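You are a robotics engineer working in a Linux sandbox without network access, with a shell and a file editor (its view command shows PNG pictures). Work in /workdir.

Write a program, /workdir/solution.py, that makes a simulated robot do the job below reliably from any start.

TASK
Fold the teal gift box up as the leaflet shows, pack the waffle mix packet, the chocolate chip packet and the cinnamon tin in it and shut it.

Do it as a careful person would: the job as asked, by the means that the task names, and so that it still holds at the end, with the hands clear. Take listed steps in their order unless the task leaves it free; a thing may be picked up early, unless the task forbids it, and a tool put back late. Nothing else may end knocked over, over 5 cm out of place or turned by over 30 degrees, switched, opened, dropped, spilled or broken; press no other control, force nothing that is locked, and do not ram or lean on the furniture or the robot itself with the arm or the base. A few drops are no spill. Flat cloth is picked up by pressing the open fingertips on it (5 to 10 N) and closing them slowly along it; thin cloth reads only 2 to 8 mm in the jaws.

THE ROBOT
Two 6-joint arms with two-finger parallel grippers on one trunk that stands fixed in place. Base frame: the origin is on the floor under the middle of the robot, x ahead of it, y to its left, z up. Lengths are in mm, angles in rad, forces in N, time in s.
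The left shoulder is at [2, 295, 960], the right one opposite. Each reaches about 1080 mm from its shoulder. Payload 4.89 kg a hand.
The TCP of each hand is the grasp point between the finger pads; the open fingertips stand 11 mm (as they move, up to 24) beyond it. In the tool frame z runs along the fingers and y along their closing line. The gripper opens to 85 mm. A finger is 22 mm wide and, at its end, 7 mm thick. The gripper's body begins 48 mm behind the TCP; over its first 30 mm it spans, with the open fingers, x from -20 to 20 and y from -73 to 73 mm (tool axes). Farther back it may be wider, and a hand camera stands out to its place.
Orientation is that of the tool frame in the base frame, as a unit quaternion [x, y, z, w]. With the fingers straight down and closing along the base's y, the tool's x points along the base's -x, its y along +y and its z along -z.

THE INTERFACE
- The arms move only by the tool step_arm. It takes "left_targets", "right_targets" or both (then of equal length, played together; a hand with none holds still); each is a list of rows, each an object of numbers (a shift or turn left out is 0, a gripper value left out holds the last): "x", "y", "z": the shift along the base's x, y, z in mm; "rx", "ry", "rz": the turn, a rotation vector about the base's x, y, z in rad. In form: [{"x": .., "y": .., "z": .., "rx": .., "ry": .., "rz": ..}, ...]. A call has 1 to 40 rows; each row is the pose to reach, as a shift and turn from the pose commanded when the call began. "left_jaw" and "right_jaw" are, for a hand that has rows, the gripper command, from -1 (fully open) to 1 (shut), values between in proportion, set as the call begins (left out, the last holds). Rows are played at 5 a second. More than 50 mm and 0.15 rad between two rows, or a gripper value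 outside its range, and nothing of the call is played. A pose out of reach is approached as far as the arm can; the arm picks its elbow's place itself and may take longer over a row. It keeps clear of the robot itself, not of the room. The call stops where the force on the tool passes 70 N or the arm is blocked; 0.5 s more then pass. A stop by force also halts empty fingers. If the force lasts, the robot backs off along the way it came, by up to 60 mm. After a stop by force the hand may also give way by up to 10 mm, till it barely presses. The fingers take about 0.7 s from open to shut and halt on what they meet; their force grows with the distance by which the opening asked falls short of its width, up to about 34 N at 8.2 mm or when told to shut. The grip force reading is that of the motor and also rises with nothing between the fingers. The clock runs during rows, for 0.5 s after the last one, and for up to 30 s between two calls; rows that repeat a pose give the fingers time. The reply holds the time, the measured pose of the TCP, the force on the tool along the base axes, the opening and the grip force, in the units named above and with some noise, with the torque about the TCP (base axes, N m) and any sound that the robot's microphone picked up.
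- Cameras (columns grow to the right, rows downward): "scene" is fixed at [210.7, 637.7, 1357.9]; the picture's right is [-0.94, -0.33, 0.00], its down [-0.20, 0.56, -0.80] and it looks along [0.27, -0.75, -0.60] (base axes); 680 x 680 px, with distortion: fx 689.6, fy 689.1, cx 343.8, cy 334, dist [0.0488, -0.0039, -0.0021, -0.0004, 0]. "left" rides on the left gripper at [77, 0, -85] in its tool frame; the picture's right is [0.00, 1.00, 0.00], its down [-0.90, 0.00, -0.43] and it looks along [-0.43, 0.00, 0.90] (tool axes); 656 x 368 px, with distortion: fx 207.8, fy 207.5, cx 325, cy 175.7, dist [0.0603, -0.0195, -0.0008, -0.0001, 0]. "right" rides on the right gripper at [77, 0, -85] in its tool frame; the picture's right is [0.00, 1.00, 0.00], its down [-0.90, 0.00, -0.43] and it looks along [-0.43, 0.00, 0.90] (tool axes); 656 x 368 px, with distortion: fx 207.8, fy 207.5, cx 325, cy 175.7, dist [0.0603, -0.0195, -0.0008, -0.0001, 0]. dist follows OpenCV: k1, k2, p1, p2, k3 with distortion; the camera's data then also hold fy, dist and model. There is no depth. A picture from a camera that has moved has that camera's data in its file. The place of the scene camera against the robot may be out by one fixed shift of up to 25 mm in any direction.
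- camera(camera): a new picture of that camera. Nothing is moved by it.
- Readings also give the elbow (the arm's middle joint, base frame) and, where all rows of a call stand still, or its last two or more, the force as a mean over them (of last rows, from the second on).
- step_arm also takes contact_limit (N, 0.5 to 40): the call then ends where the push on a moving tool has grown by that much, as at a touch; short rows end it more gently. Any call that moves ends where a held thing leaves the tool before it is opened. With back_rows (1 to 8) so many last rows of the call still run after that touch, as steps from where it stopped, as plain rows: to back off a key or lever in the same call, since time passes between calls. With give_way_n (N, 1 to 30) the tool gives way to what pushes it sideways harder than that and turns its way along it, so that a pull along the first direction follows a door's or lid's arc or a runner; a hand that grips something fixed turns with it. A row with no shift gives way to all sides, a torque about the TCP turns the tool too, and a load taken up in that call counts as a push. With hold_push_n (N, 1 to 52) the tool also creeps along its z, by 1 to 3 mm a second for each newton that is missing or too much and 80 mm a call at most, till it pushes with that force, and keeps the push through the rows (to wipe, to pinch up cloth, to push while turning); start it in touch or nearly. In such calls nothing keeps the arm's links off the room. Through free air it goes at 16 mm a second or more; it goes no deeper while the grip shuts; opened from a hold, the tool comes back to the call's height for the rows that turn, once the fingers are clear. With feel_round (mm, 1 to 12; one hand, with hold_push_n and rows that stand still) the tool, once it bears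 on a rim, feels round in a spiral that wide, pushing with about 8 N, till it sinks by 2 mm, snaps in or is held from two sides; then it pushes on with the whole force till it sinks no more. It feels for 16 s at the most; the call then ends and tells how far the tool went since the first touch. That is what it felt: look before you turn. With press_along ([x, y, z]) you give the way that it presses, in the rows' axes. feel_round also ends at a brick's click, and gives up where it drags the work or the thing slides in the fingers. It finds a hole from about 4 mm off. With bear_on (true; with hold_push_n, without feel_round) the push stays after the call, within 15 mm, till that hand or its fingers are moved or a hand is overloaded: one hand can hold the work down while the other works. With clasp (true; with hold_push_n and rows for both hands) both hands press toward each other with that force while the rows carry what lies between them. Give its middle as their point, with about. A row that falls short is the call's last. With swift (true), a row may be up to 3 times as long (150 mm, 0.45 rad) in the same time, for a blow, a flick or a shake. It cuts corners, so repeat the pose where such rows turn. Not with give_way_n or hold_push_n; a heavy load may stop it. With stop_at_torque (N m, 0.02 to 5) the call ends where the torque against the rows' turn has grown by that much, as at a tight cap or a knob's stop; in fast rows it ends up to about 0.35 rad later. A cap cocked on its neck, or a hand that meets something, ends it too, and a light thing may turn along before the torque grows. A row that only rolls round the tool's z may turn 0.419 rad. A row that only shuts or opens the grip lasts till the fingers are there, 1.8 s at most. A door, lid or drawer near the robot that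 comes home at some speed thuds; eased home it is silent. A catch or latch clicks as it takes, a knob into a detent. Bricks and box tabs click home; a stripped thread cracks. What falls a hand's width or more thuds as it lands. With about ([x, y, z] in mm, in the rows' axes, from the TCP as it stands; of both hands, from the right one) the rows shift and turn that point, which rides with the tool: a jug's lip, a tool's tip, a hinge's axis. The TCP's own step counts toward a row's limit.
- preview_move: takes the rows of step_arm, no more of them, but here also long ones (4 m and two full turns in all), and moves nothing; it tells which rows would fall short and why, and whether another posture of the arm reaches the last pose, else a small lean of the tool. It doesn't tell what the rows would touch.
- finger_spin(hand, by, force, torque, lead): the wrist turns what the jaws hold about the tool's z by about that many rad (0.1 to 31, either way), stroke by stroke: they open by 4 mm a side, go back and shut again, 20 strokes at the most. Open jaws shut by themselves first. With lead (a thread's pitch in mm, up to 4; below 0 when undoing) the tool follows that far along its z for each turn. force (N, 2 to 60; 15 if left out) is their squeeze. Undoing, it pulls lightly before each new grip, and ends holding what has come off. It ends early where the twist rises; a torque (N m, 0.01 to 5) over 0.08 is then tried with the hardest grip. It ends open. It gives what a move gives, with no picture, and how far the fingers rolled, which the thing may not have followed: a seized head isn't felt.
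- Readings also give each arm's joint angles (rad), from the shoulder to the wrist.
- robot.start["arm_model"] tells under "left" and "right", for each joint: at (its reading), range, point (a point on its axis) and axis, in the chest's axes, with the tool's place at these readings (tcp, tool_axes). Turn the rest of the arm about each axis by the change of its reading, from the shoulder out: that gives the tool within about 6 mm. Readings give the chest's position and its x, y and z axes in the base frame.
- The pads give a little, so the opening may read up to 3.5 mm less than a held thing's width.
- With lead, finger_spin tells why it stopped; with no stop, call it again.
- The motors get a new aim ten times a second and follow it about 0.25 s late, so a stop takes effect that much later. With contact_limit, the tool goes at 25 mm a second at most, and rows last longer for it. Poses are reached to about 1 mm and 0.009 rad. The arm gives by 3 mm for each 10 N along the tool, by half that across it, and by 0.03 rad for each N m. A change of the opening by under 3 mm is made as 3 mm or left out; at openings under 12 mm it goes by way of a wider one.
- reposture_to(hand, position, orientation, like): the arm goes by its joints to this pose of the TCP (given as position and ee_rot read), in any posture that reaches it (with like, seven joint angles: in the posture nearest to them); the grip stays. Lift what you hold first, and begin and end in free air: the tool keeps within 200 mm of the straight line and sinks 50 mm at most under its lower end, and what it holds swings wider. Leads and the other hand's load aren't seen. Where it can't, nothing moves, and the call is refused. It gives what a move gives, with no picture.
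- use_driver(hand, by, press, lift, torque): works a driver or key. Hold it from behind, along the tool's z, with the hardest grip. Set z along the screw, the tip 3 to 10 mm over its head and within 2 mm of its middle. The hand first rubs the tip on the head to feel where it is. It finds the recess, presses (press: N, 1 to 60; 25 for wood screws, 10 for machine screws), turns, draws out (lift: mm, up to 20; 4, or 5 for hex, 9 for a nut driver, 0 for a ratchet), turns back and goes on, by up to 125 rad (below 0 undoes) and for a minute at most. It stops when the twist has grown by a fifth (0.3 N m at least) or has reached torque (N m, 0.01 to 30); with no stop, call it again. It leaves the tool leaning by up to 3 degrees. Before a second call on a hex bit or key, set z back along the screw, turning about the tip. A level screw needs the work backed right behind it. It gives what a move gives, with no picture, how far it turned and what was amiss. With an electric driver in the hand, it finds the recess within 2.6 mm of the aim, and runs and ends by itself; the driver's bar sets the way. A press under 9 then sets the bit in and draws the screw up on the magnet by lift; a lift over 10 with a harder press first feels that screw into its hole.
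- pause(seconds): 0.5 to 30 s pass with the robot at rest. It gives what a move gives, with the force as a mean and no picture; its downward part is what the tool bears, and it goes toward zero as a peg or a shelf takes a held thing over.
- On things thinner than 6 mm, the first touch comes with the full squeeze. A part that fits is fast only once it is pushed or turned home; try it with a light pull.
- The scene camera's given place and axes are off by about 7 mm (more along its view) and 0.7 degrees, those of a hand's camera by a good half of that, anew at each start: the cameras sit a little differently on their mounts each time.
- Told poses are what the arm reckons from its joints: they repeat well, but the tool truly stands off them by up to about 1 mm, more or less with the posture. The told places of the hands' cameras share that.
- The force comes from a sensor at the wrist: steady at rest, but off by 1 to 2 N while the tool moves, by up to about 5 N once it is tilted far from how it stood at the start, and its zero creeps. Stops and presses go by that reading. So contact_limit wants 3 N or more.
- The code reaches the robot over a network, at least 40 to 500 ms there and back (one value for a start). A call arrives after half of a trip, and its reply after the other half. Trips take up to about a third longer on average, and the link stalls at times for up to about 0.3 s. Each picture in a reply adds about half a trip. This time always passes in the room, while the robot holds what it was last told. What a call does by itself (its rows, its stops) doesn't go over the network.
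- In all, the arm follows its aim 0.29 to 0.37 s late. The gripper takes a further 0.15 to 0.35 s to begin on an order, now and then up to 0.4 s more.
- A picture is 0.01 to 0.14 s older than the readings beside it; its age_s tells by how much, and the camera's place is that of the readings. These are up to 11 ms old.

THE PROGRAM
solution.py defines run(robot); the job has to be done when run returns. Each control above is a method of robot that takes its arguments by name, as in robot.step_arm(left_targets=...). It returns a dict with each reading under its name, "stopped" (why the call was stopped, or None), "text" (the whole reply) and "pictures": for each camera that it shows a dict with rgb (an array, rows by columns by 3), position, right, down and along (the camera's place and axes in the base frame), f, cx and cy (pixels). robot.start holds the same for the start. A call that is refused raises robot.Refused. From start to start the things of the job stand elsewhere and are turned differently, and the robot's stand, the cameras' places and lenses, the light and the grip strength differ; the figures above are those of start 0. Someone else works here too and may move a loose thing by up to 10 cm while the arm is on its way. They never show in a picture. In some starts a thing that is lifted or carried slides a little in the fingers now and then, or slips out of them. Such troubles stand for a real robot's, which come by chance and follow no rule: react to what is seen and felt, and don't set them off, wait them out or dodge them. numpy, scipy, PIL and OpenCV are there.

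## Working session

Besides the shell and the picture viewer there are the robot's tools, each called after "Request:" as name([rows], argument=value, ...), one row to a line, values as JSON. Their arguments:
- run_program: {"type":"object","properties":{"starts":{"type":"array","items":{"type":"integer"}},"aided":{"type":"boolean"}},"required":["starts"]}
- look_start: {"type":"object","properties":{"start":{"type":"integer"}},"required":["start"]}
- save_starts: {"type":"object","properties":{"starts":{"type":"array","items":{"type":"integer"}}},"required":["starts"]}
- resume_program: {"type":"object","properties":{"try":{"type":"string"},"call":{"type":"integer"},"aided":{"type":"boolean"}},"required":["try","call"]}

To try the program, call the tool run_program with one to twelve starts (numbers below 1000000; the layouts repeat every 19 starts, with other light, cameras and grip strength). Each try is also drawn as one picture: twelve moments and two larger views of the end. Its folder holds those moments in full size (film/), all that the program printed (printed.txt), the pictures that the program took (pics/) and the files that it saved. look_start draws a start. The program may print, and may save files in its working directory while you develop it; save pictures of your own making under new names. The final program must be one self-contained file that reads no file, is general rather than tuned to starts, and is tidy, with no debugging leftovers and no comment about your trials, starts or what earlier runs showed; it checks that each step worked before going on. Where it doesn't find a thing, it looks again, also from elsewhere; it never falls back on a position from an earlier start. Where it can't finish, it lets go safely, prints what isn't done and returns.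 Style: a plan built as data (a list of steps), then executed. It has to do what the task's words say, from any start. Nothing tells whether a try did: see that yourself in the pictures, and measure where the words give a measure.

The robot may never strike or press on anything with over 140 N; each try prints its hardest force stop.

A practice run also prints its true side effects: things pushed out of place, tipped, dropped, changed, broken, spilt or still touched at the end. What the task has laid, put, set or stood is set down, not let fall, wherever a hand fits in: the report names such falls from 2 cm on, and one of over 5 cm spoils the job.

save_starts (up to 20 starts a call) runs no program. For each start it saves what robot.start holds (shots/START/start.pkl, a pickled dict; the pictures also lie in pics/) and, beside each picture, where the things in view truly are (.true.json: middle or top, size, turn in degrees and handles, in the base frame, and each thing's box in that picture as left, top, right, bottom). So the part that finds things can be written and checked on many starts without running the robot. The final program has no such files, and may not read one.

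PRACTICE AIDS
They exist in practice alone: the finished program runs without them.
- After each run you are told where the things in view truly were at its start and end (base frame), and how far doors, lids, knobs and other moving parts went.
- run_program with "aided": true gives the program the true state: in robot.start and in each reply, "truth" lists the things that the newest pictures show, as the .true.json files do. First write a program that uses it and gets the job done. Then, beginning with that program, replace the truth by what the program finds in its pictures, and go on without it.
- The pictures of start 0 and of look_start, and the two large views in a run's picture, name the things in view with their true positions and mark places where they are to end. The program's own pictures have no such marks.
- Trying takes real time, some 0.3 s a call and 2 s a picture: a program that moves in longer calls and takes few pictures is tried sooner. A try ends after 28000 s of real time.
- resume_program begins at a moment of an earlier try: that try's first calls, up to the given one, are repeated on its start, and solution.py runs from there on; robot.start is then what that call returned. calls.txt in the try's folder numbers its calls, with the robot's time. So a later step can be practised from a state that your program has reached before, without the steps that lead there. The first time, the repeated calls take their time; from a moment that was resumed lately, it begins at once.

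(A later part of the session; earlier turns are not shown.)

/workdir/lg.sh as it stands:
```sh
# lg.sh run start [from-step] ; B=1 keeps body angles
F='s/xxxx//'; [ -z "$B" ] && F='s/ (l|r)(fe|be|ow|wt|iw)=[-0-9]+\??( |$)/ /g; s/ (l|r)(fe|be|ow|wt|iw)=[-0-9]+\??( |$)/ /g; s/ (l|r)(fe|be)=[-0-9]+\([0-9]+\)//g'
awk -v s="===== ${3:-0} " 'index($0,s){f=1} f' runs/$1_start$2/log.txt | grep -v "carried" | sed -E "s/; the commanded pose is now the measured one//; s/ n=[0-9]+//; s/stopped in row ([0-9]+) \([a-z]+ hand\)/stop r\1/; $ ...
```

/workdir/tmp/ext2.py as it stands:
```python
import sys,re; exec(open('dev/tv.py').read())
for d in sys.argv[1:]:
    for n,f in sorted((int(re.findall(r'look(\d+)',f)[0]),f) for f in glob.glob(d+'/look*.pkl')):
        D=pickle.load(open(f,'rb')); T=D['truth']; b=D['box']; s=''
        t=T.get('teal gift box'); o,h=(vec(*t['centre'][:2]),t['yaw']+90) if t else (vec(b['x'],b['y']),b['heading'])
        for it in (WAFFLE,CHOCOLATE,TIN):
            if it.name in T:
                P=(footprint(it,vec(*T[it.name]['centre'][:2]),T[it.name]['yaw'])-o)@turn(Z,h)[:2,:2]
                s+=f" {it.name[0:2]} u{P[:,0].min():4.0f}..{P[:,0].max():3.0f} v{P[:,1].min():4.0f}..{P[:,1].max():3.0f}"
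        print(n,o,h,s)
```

Request:
resume_program(try="061_start97", call=388, aided=true)

```text
start 97: the program ran to its end; ended at 830 s after 16 calls; force stops 0; side effects: none; picture: runs/063_start97/film.png
truly, at the start (base frame, mm): teal gift box middle [397.0, -23.0, 741.0], turned -86.0 degrees; waffle mix packet middle [560.0, 249.0, 749.0], turned -160.0 degrees; teal gift box inside top [401.0, -23.0, 742.0], turned -86.0 degrees; chocolate chip packet middle [558.0, -232.0, 748.0], turned -42.0 degrees; cinnamon tin middle [704.0, -275.0, 748.0], turned -114.0 degrees; teal gift box left lid wing middle [559.0, 92.0, 741.0], turned to 0.0 degrees (shut 90.0, open 0.0); gift box leaflet middle [801.0, 7.0, 873.0], turned -96.0 degrees; teal gift box tuck flap middle [646.0, -6.0, 741.0], turned to -0.0 degrees (shut 90.0, open 0.0); teal gift box left back ear middle [472.0, 95.0, 741.0], turned to 0.0 degrees (shut 90.0, open 0.0); tomato slice middle [580.0, 340.0, 752.0], turned -87.0 degrees; teal gift box lid middle [565.0, -12.0, 741.0], turned to -0.0 degrees (shut 90.0, open 0.0); sausage patty middle [498.0, 341.0, 753.0], turned -87.0 degrees; teal gift box back wall middle [481.0, -17.0, 741.0], turned to -0.0 degrees (shut 90.0, open 0.0); teal gift box left wall top middle [386.0, 128.0, 741.0], turned to 0.0 degrees (shut 90.0, open 0.0); teal gift box left inner wall middle [384.0, 158.0, 741.0], turned to 0.0 degrees (shut 90.0, open 0.0); teal gift box left outer wall middle [388.0, 96.0, 741.0], turned to -0.0 degrees (shut 90.0, open 0.0)
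truly, at the end (base frame, mm): teal gift box middle [480.0, -2.0, 741.0], turned -91.0 degrees; waffle mix packet middle [486.0, 52.0, 751.0], turned 173.0 degrees; teal gift box inside top [484.0, -2.0, 742.0], turned -91.0 degrees; chocolate chip packet middle [483.0, -61.0, 750.0], turned 3.0 degrees; cinnamon tin middle [480.0, -7.0, 750.0], turned -145.0 degrees; teal gift box tuck flap middle [547.0, -3.0, 934.0], turned to -0.2 degrees (shut 90.0, open 0.0); teal gift box right lid wing middle [539.0, -107.0, 855.0], turned to -0.2 degrees (shut 90.0, open 0.0); teal gift box left lid wing middle [542.0, 102.0, 855.0], turned to -0.3 degrees (shut 90.0, open 0.0); teal gift box lid middle [541.0, -2.0, 854.0], turned to -3.3 degrees (shut 90.0, open 0.0); teal gift box right wall top middle [479.0, -90.0, 799.0], turned to 85.7 degrees (shut 90.0, open 0.0); teal gift box left wall top middle [481.0, 87.0, 799.0], turned to 88.0 degrees (shut 90.0, open 0.0); teal gift box right outer wall middle [479.0, -93.0, 770.0], turned to 89.5 degrees (shut 90.0, open 0.0); teal gift box right inner wall middle [479.0, -87.0, 771.0], turned to 93.6 degrees (shut 90.0, open 0.0); teal gift box left outer wall middle [481.0, 89.0, 770.0], turned to 89.6 degrees (shut 90.0, open 0.0); teal gift box left inner wall middle [481.0, 85.0, 771.0], turned to 92.3 degrees (shut 90.0, open 0.0); teal gift box right back ear middle [511.0, -91.0, 769.0], turned to 89.5 degrees (shut 90.0, open 0.0)
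truly, parts that move: teal gift box left lid wing turns from 90 (shut) to 0 (open) degrees: 0 at the start, -0.3 to 1.1 on the way, -0.3 at the end; teal gift box tuck flap turns from 90 (shut) to 0 (open) degrees: -0 at the start, -8.2 to 4.1 on the way, -0.2 at the end; teal gift box left back ear turns from 90 (shut) to 0 (open) degrees: 0 at the start, -18.9 to 163.2 on the way, 89.5 at the end; teal gift box lid turns from 90 (shut) to 0 (open) degrees: -0 at the start, -32.8 to 49.3 on the way, -3.3 at the end; teal gift box back wall turns from 90 (shut) to 0 (open) degrees: -0 at the start, -0 to 109.9 on the way, 89.2 at the end; teal gift box left wall top turns from 90 (shut) to 0 (open) degrees: 0 at the start, -0.3 to 101.7 on the way, 88 at the end; teal gift box left inner wall turns from 90 (shut) to 0 (open) degrees: 0 at the start, -0.1 to 104.2 on the way, 92.3 at the end; teal gift box left outer wall turns from 90 (shut) to 0 (open) degrees: -0 at the start, -6.9 to 90.5 on the way, 89.6 at the end
```

```bash
cd /workdir; W=160 sh lg.sh 063 97 15; python3 tmp/ext2.py runs/063_start97
```

```text
[389] ===== 15 close the items up t 803 real 1
[392] LOOK left right [480. 0.2 -0.9] err [-0. 0.2 0.1] 0.92 fw=90? bw=90? lid=-5 rfe=85? row=87(90) 
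[394] on top [ 2.4 53.6 21.3] [-1. -0.2 1. ]
[395] drawn [ 2. 42. 21.2] [-0.6 1.9 3.7]
[398] on top [ 2.2 -56.1 20.2] [-1.1 -0. 0.7]
[399] drawn [ 1.7 -45.1 20.4] [-1.9 -0.9 3.1]
[403] LOOK left right [479.7 -1.5 -0.8] err [-0.3 0.5 0.2] 0.92 fw=90? bw=90? lid=-5 lwt=88 row=87(90) 
[404] ===== 16 fold the left wing t 828 real 38
392 [480.   0.] -1.0  wa u -37.. 47 v  28.. 80 ch u -32.. 40 v -80..-40 ci u -19.. 21 v -25.. 15
403 [480.  -2.] -1.0  wa u -37.. 47 v  28.. 80 ch u -32.. 40 v -79..-39 ci u -20.. 20 v -25.. 15
```

```bash
cd /workdir && wc -l dev/p?_*.py && cat build.py && cat lg.sh
```

```text
  194 dev/p0_geom.py
  209 dev/p1_vision.py
  292 dev/p2_scene.py
  225 dev/p3_hands.py
  358 dev/p4_setup.py
  458 dev/p5_fold.py
  242 dev/p6_pack.py
   89 dev/p7_plan.py
 2067 total
"""build.py [final] [stop=N] [resume=runs/X/stateN_C.pkl] [files...]"""
import sys,re,glob,base64
final='final' in sys.argv; opt=dict(a.split('=') for a in sys.argv if '=' in a)
parts=[a for a in sys.argv[1:] if a.endswith('.py')] or sorted(glob.glob('dev/p?_*.py'))+([] if final else ['dev/devtail.py'])
s=''.join(open(p).read() for p in parts)
if final: s=''.join(l for l in s.splitlines(True) if not l.rstrip().endswith('#DEV'))
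if 'stop' in opt: s=s.replace('STOP = None',f"STOP = {opt['stop']}")
if 'tries' in opt: s=s.replace('TRIES = 1',f"TRIES = {opt['tries']}")
if 'resume' in opt: s=s.replace('RESUME = None',f"RESUME = {base64.b64encode(open(opt['resume'],'rb').read())!r}")
open('solution.py','w').write(s); compile(s,'solution.py','exec'); print(len(s.splitlines()),'lines')
# lg.sh run start [from-step] ; B=1 keeps body angles
F='s/xxxx//'; [ -z "$B" ] && F='s/ (l|r)(fe|be|ow|wt|iw)=[-0-9]+\??( |$)/ /g; s/ (l|r)(fe|be|ow|wt|iw)=[-0-9]+\??( |$)/ /g; s/ (l|r)(fe|be)=[-0-9]+\([0-9]+\)//g'
awk -v s="===== ${3:-0} " 'index($0,s){f=1} f' runs/$1_start$2/log.txt | grep -v "carried" | sed -E "s/; the commanded pose is now the measured one//; s/ n=[0-9]+//; s/stopped in row ([0-9]+) \([a-z]+ hand\)/stop r\1/; $F; s/  +/ /g" | cut -c1-${W:-200}
```

```bash
cd /workdir && cat dev/p6_*.py dev/p7_*.py
```

```text
# ---------------------------------------------------------------- packing

# The v at which each item is set down in the box, and that to which it is then pushed: the
# gripper is too wide to set things down at the sides.
BERTHS = {WAFFLE: (25, 51), CHOCOLATE: (-28, -55), TIN: (-4, -4)}


def in_box(job, places):
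    """Places of the base frame in the box's u and v."""
    return (places - job.place()) @ turn(Z, job.box['heading'])[:2, :2]


def is_packed(job, item):
    return bool(np.all(np.abs(in_box(job, job.sightings[item].place)) < (HALF_U, HALF_V)))


def holding_at(hand, item, u, v, lift, roll=0):
    """The pose for a held item at a place of the hand's own frame, its underside lifted so far."""
    return hand.at((u, v, 7 + lift), turn(Z, roll) @ attitude(GRASP_TILT), tips(item.width))


def push_aside(hand, item, v, goal):
    """Pushes an item across the floor of the box with both fingers, which keeps it square."""
    way = np.sign(goal - v)
    start, end = v - way * (item.width / 2 + 17), goal - way * (item.width / 2 + 11)

    def fingers(v, z):
        return hand.at((2, v, z), attitude(-4, 0, -90), tips(26))

    hand.move(*(fingers(start, z) for z in (90, 50, 26)), gap=26)
    require(not hand.move(fingers(start, 8), step=4, contact_limit=4),
            f'a finger met the {item.name}')
    hand.move(fingers(end, 8), step=5)
    hand.move(hand.by(0, -3 * way, 0), hand.by(0, -3 * way, 90))


def draw_in(hand, item, v, goal):
    """Presses lightly on an item, and draws it across the floor of the box."""
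    def fingers(v, z):
        return hand.at((2, v, z), attitude(-4, 0, -90), tips(26))

    hand.move(*(fingers(v, z) for z in (130, 50, item.height + 10)), gap=26)
    hand.feel(fingers(v, item.height - 6))
    hand.job.note('on top', hand.where(tips(26)), hand.force())  #DEV
    hand.move(hand.by(0, 0, -1), hand.by(0, goal - v, -1), hand.by(0, goal - v, -1), step=2)
    hand.job.note('drawn', hand.where(tips(26)), hand.force())  #DEV
    hand.move(hand.by(0, 0, 5), hand.by(0, 0, 110))


def close_up(job):
    withdraw_both(job)
    look(job)
    hand = job.hands[LEFT]
    for item, v, goal in ((WAFFLE, 53, 41), (CHOCOLATE, -57, -45)):
        draw_in(hand, item, v, goal)
    withdraw_both(job)
    look(job)


def look_into_box(hand, item, v):
    """Looks for an item on the floor of the box, near some v of the hand's own frame."""
    job = hand.job
    place = placed([(0, v * hand.sign)], job.place(), job.box['heading'])[0]
    hand.move(hand.by(-10, 0, 150))
    for u, height in ((-5, 345), (-25, 300), (10, 380)):
        pose = hand.at((u, max(v, 30), height), UPRIGHT, CAMERA)
        hand.move(pose, pose, gap=OPEN)
        seen = look_for(job, item, hand.view(), place, 45, 0.6 * SURE)
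        if seen:
            return seen
    return search_item(job, item)


def pack(job, item):
    """Carries an item low round the box, over a side wall and down to its berth."""
    withdraw_both(job)
    if not job.sightings[item].score:
        job.sightings[item] = find_again(job, item)
    if is_packed(job, item):
        return
    hand = pick(job, item)
    carry(hand, hand.by(0, 0, CARRY))
    u, v, _ = hand.where(tips(item.width))
    wide = max(v, 210)
    carry(hand, hand.by(0, wide - v, 0), holding_at(hand, item, u, wide, CARRY, -45),
          holding_at(hand, item, 0, 210, CARRY, -45), holding_at(hand, item, 0, 190, CARRY))
    look(job)
    v, goal = hand.sign * vec(*BERTHS[item])
    carry(hand, holding_at(hand, item, 0, 145, CARRY), holding_at(hand, item, 0, 140, 68),
          holding_at(hand, item, 0, v, 68))
    require(not carry(hand, holding_at(hand, item, 0, v, 24), step=5, contact_limit=4),
            f'the {item.name} met the rim of the box')
    carry(hand, holding_at(hand, item, 0, v, 8), step=3, contact_limit=4)
    set_down(hand, 5)
    hand.move(hand.by(0, 0, 20), hand.by(0, 0, 90))
    if goal != v:
        push_aside(hand, item, v, goal)
    job.sightings[item] = look_into_box(hand, item, goal)
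    job.note('packed', item.name, in_box(job, job.sightings[item].place), job.sightings[item].score)  #DEV


# ---------------------------------------------------------------- the lid

def lid_crease(job):
    return on_lid(job.box['back wall'], 0, 0)


def hold_lid(hand):
    """Grips the upright tuck flap and lid from above, and bears down on them."""
    job = hand.job
    if hand.holding == 'lid':
        return
    look_unheld(job, 'lid', 'tuck flap')
    top = on_lid(job.box['back wall'], job.box['lid'], 130)[0]
    u, _, z = lid_crease(job)
    hand.move(hand.at((top, 45, 255), UPRIGHT), hand.at((top, 45, 162), UPRIGHT), gap=OPEN)
    hand.grip(13)
    hand.move(hand.at((u, 45, z + 97), UPRIGHT))
    hand.feel(hand.at((u, 45, z + 82), UPRIGHT))
    pinch(hand, 'lid')
    hand.stay(4, hold_push_n=15, bear_on=True)
    job.box['lid'] = 91 - job.box['back wall']


def sweep_wing(hand, angles, clearance):
    """The poses in which a shut finger lies against a wing at some angles."""
    poses = []
    for angle in angles:
        along, behind = turn(Z, angle) @ Y, turn(Z, angle) @ X
        axes = turn(Z, np.interp(angle, (0, 170), (-25, 35))) @ attitude(0, 50)
        reach = np.abs(behind @ axes) @ (11, 7, 0) + CARD / 2 + clearance
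        point = lid_crease(hand.job) + vec(0, WING_V, 70) + 33 * along + reach * behind
        poses.append(hand.at(point, axes))
    return poses


def fold_wing(job, side):
    """Overfolds a wing of the lid so far that it comes to rest about square."""
    hand, name = job.hands[side], f'{SIDES[side]} lid wing'
    hold_lid(hand.other)
    outward, first, farthest = hand.frame()[:, 1], min(job.box[name] - 8, 60), 169
    start, = sweep_wing(hand, [first], 12)
    end, = sweep_wing(hand, [78], 6)
    hand.move(shifted(start, 60 * outward + 60 * Z), shifted(start, 45 * outward), start, gap=SHUT)
    hand.move(*sweep_wing(hand, [*np.linspace(first, farthest, 18), *[farthest] * 15], 0))
    hand.move(*sweep_wing(hand, np.linspace(farthest, 78, 9), 0), shifted(end, 35 * outward),
              shifted(end, 70 * outward + 20 * Z))
    job.box[name] = 90
    look(job, name)


def hold_rim(hand):
    """Holds the box down with two fingertips on the top of a side wall."""
    if hand.holding != 'rim':
        withdraw(hand)
        axes = attitude(0, 20, -90)
        hand.move(*(hand.at((-12, v, z), axes, tips(56)) for v, z in ((130, 120), (96, 70))), gap=56)
        hand.feel(hand.at((-12, 96, 50), axes, tips(56)))
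        hand.bear_down(18)
        hand.holding = 'rim'


def fold_tuck(job, side):
    """Twists the tuck flap over, while leaning the lid back against the twist."""
    hand = job.hands[side]
    hold_lid(hand)
    hold_rim(hand.other)
    wall = job.box['back wall']

    def fingers(lid, tuck, along=8):
        return hand.at(on_lid(wall, lid, LID) + along * rise(wall + lid + tuck) + 45 * Y,
                       attitude(90 - wall - lid - tuck, 0, -90))

    upright = 90 - wall
    hand.grip(13)
    hand.move(fingers(upright, 0))
    pinch(hand, 'lid')
    hand.move(*(fingers(*angles) for angles in np.linspace((upright, 0), (-28, 112), 16)))
    hand.move(*(fingers(*angles) for angles in np.linspace((-28, 112), (-12, 58), 8)))
    hand.grip(35)
    hand.move(fingers(-12, 58, 75))
    hand.holding = None
    job.box.update({'lid': -3, 'tuck flap': 54})
    look(job, 'lid', 'tuck flap')


def shut_lid(job, side):
    """Brings the lid down with one finger, while the other steers the tuck flap inside."""
    hand, wall, span = job.hands[side], job.box['back wall'], 60
    hold_rim(hand.other)

    def finger(lid, along, pitch, toward):
        axes = attitude(pitch, 0, -90)
        offset, normal = pad(axes, toward, span), rise(wall + lid - 90)
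        thickness = max(0, -7 * np.sign(offset[1]) * axes[:, 1] @ normal)
        return hand.at(on_lid(wall, lid, along, 1 + thickness) + 30 * Y, axes, offset)

    def astride(lid, tuck, on_tuck):
        on_top = np.sqrt(span ** 2 - (on_tuck * sin(tuck)) ** 2) - on_tuck * cos(tuck)
        rear = on_lid(wall, lid, LID - on_top, 1)
        front = (on_lid(wall, lid, LID) + on_tuck * rise(wall + lid + tuck)
                 + rise(wall + lid + tuck - 90))
        pitch = np.degrees(np.arctan2(front[2] - rear[2], rear[0] - front[0]))
        return hand.at((rear + front) / 2 + 30 * Y, attitude(pitch, 0, -90), tips(span))

    if job.box['lid'] < 70:
        first = min(job.box['lid'] - 22, 20)
        start = finger(first, 88, 35, -X)
        hand.move(hand.at((20, 30, 270), UPRIGHT), shifted(start, 110 * Z), start, gap=span)
        swing = [finger(lid, 88, 35, -X) for lid in np.linspace(first, 54, 14)]
        require(not hand.move(*swing, contact_limit=5), 'a wing caught on the rim')
        hand.move(finger(54, 88, 37, X), step=15)
        hand.move(astride(54, 50, 45))
        stages = [(54, 50, 45), (54, 109, 32), (70, 109, 32), (76, 105, 24), (83, 98, 12)]
        for start, end in zip(stages, stages[1:]):
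            hand.move(*(astride(*stage) for stage in np.linspace(start, end, 9)[1:]))
            job.peek(str(end), hand)  #DEV
    else:
        hand.move(finger(30, 90, 0, X), finger(65, 90, 0, X), gap=span)
    hand.move(finger(85, 90, 0, X), step=8)
    job.peek('slid', hand)  #DEV
    hand.move(finger(98, 90, 0, X), step=1.5, contact_limit=10)
    job.note('pressed', hand.where(pad(UPRIGHT, X, span)), hand.force())  #DEV
    height = hand.where(pad(UPRIGHT, X, span))[2]
    hand.move(hand.by(0, 0, 90))
    job.box.update({'lid': 180 - wall, 'tuck flap': 90})
    require(height < WALL + 4, 'something keeps the lid from going down')
    look(job, 'lid')


def is_shut(job):
    return job.box['back wall'] + job.box['lid'] > 178


def step_back(job):
    """Takes both hands off the box, and presses the lid home again if it has risen."""
    look_unheld(job, 'lid')
    if not is_shut(job):
        shut_lid(job, LEFT)
        look_unheld(job, 'lid')


# ---------------------------------------------------------------- the plan

# A step's creases are those that it may leave at any angle if it breaks off.
Step = namedtuple('Step', 'name action arguments done creases', defaults=[()])


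def fold_step(name, action, arguments, crease, least, *others):
    """A step that is done when a crease stays at more than the least angle."""
    return Step(name, action, arguments, lambda job: job.box[crease] > least, (crease, *others))


def wall_step(side):
    outer = f'{SIDES[side]} outer wall'
    return Step(f'fold and lock the {SIDES[side]} wall', fold_side_wall, (side,),
                lambda job: side in job.latched and job.box[outer] > 82, (outer, 'lid'))


def pack_step(item):
    return Step(f'pack the {item.name}', pack, (item,), lambda job: is_packed(job, item))


PLAN = [
    Step('find the box and the items', survey, (), lambda job: len(job.sightings) == len(ITEMS)),
    Step('clear the work space', clear_space, (), lambda job: not in_the_way(job)),
    Step('lay the flat box ready', slide_blank, (), blank_ready),
    fold_step('raise the front wall', raise_front_wall, (), 'front wall', 68),
    fold_step('raise the back wall', raise_back_wall, (), 'back wall', 64, 'lid', 'tuck flap'),
    Step('bring the box between the hands', centre_box, (), is_centred),
    *(fold_step(f'fold the {SIDES[side]} {end} ear in', fold_ear, (side, end),
                f'{SIDES[side]} {end} ear', 70)
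      for side in (LEFT, RIGHT) for end in ('back', 'front')),
    *map(wall_step, (RIGHT, LEFT)),
    *map(pack_step, (WAFFLE, CHOCOLATE, TIN)),
    Step('close the items up', close_up, (), lambda job: True),
    *(fold_step(f'fold the {SIDES[side]} wing', fold_wing, (side,),
                f'{SIDES[side]} lid wing', 72, 'lid') for side in (LEFT, RIGHT)),
    fold_step('fold the tuck flap', fold_tuck, (LEFT,), 'tuck flap', 40, 'lid'),
    Step('shut the lid', shut_lid, (LEFT,), is_shut, ('lid', 'tuck flap')),
    Step('take the hands away', step_back, (), is_shut, ('lid',)),
]


def let_go(job):
    """Puts down what is held, and takes both hands off the box, the holding one last."""
    for hand in sorted(job.hands.values(), key=lambda hand: hand.holding is not None):
        if hand.holding in ITEMS:
            set_down(hand, 8)
        elif hand.holding in PINCHED or not hand.holding and 3 < hand.gap() < 45:
            hand.grip(48)
        hand.holding = None
        if hand.where()[2] < job.free_height():
            hand.move(drawn_back(hand.aim, 50))
            hand.lift_to(job.free_height())


def get_ready(job, step, after_trouble):
    """Takes stock after a failed attempt, and fetches back a box that has strayed."""
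    if after_trouble:
        let_go(job)
        if step.creases or job.box['front wall'] > 14:
            look(job, *step.creases)
    if job.box['back wall'] > 64 and job.box['lid'] < 30 and not is_centred(job, 4):
        centre_box(job)


def run(robot):
    job = Job(robot)
    for number, step in enumerate(PLAN):
        if job.skips(number): continue  #DEV
        for attempt in range(4):
            try:
                if attempt and job.gives_up(attempt): return  #DEV
                get_ready(job, step, attempt > 0)
                job.begins(number, step)  #DEV
                if not (attempt and step.done(job)):
                    step.action(job, *step.arguments)
                require(step.done(job), 'the check afterwards failed')
                break
            except (Trouble, robot.Refused) as trouble:
                print(f'{step.name}: {trouble}')
                job.note('TROUBLE', trouble, job.where_from())  #DEV
        else:
            with suppress(Trouble, robot.Refused):
                let_go(job)
            print('Not done: ' + '; '.join(step.name for step in PLAN[number:]))
            return
    job.begins(len(PLAN), None)  #DEV
```

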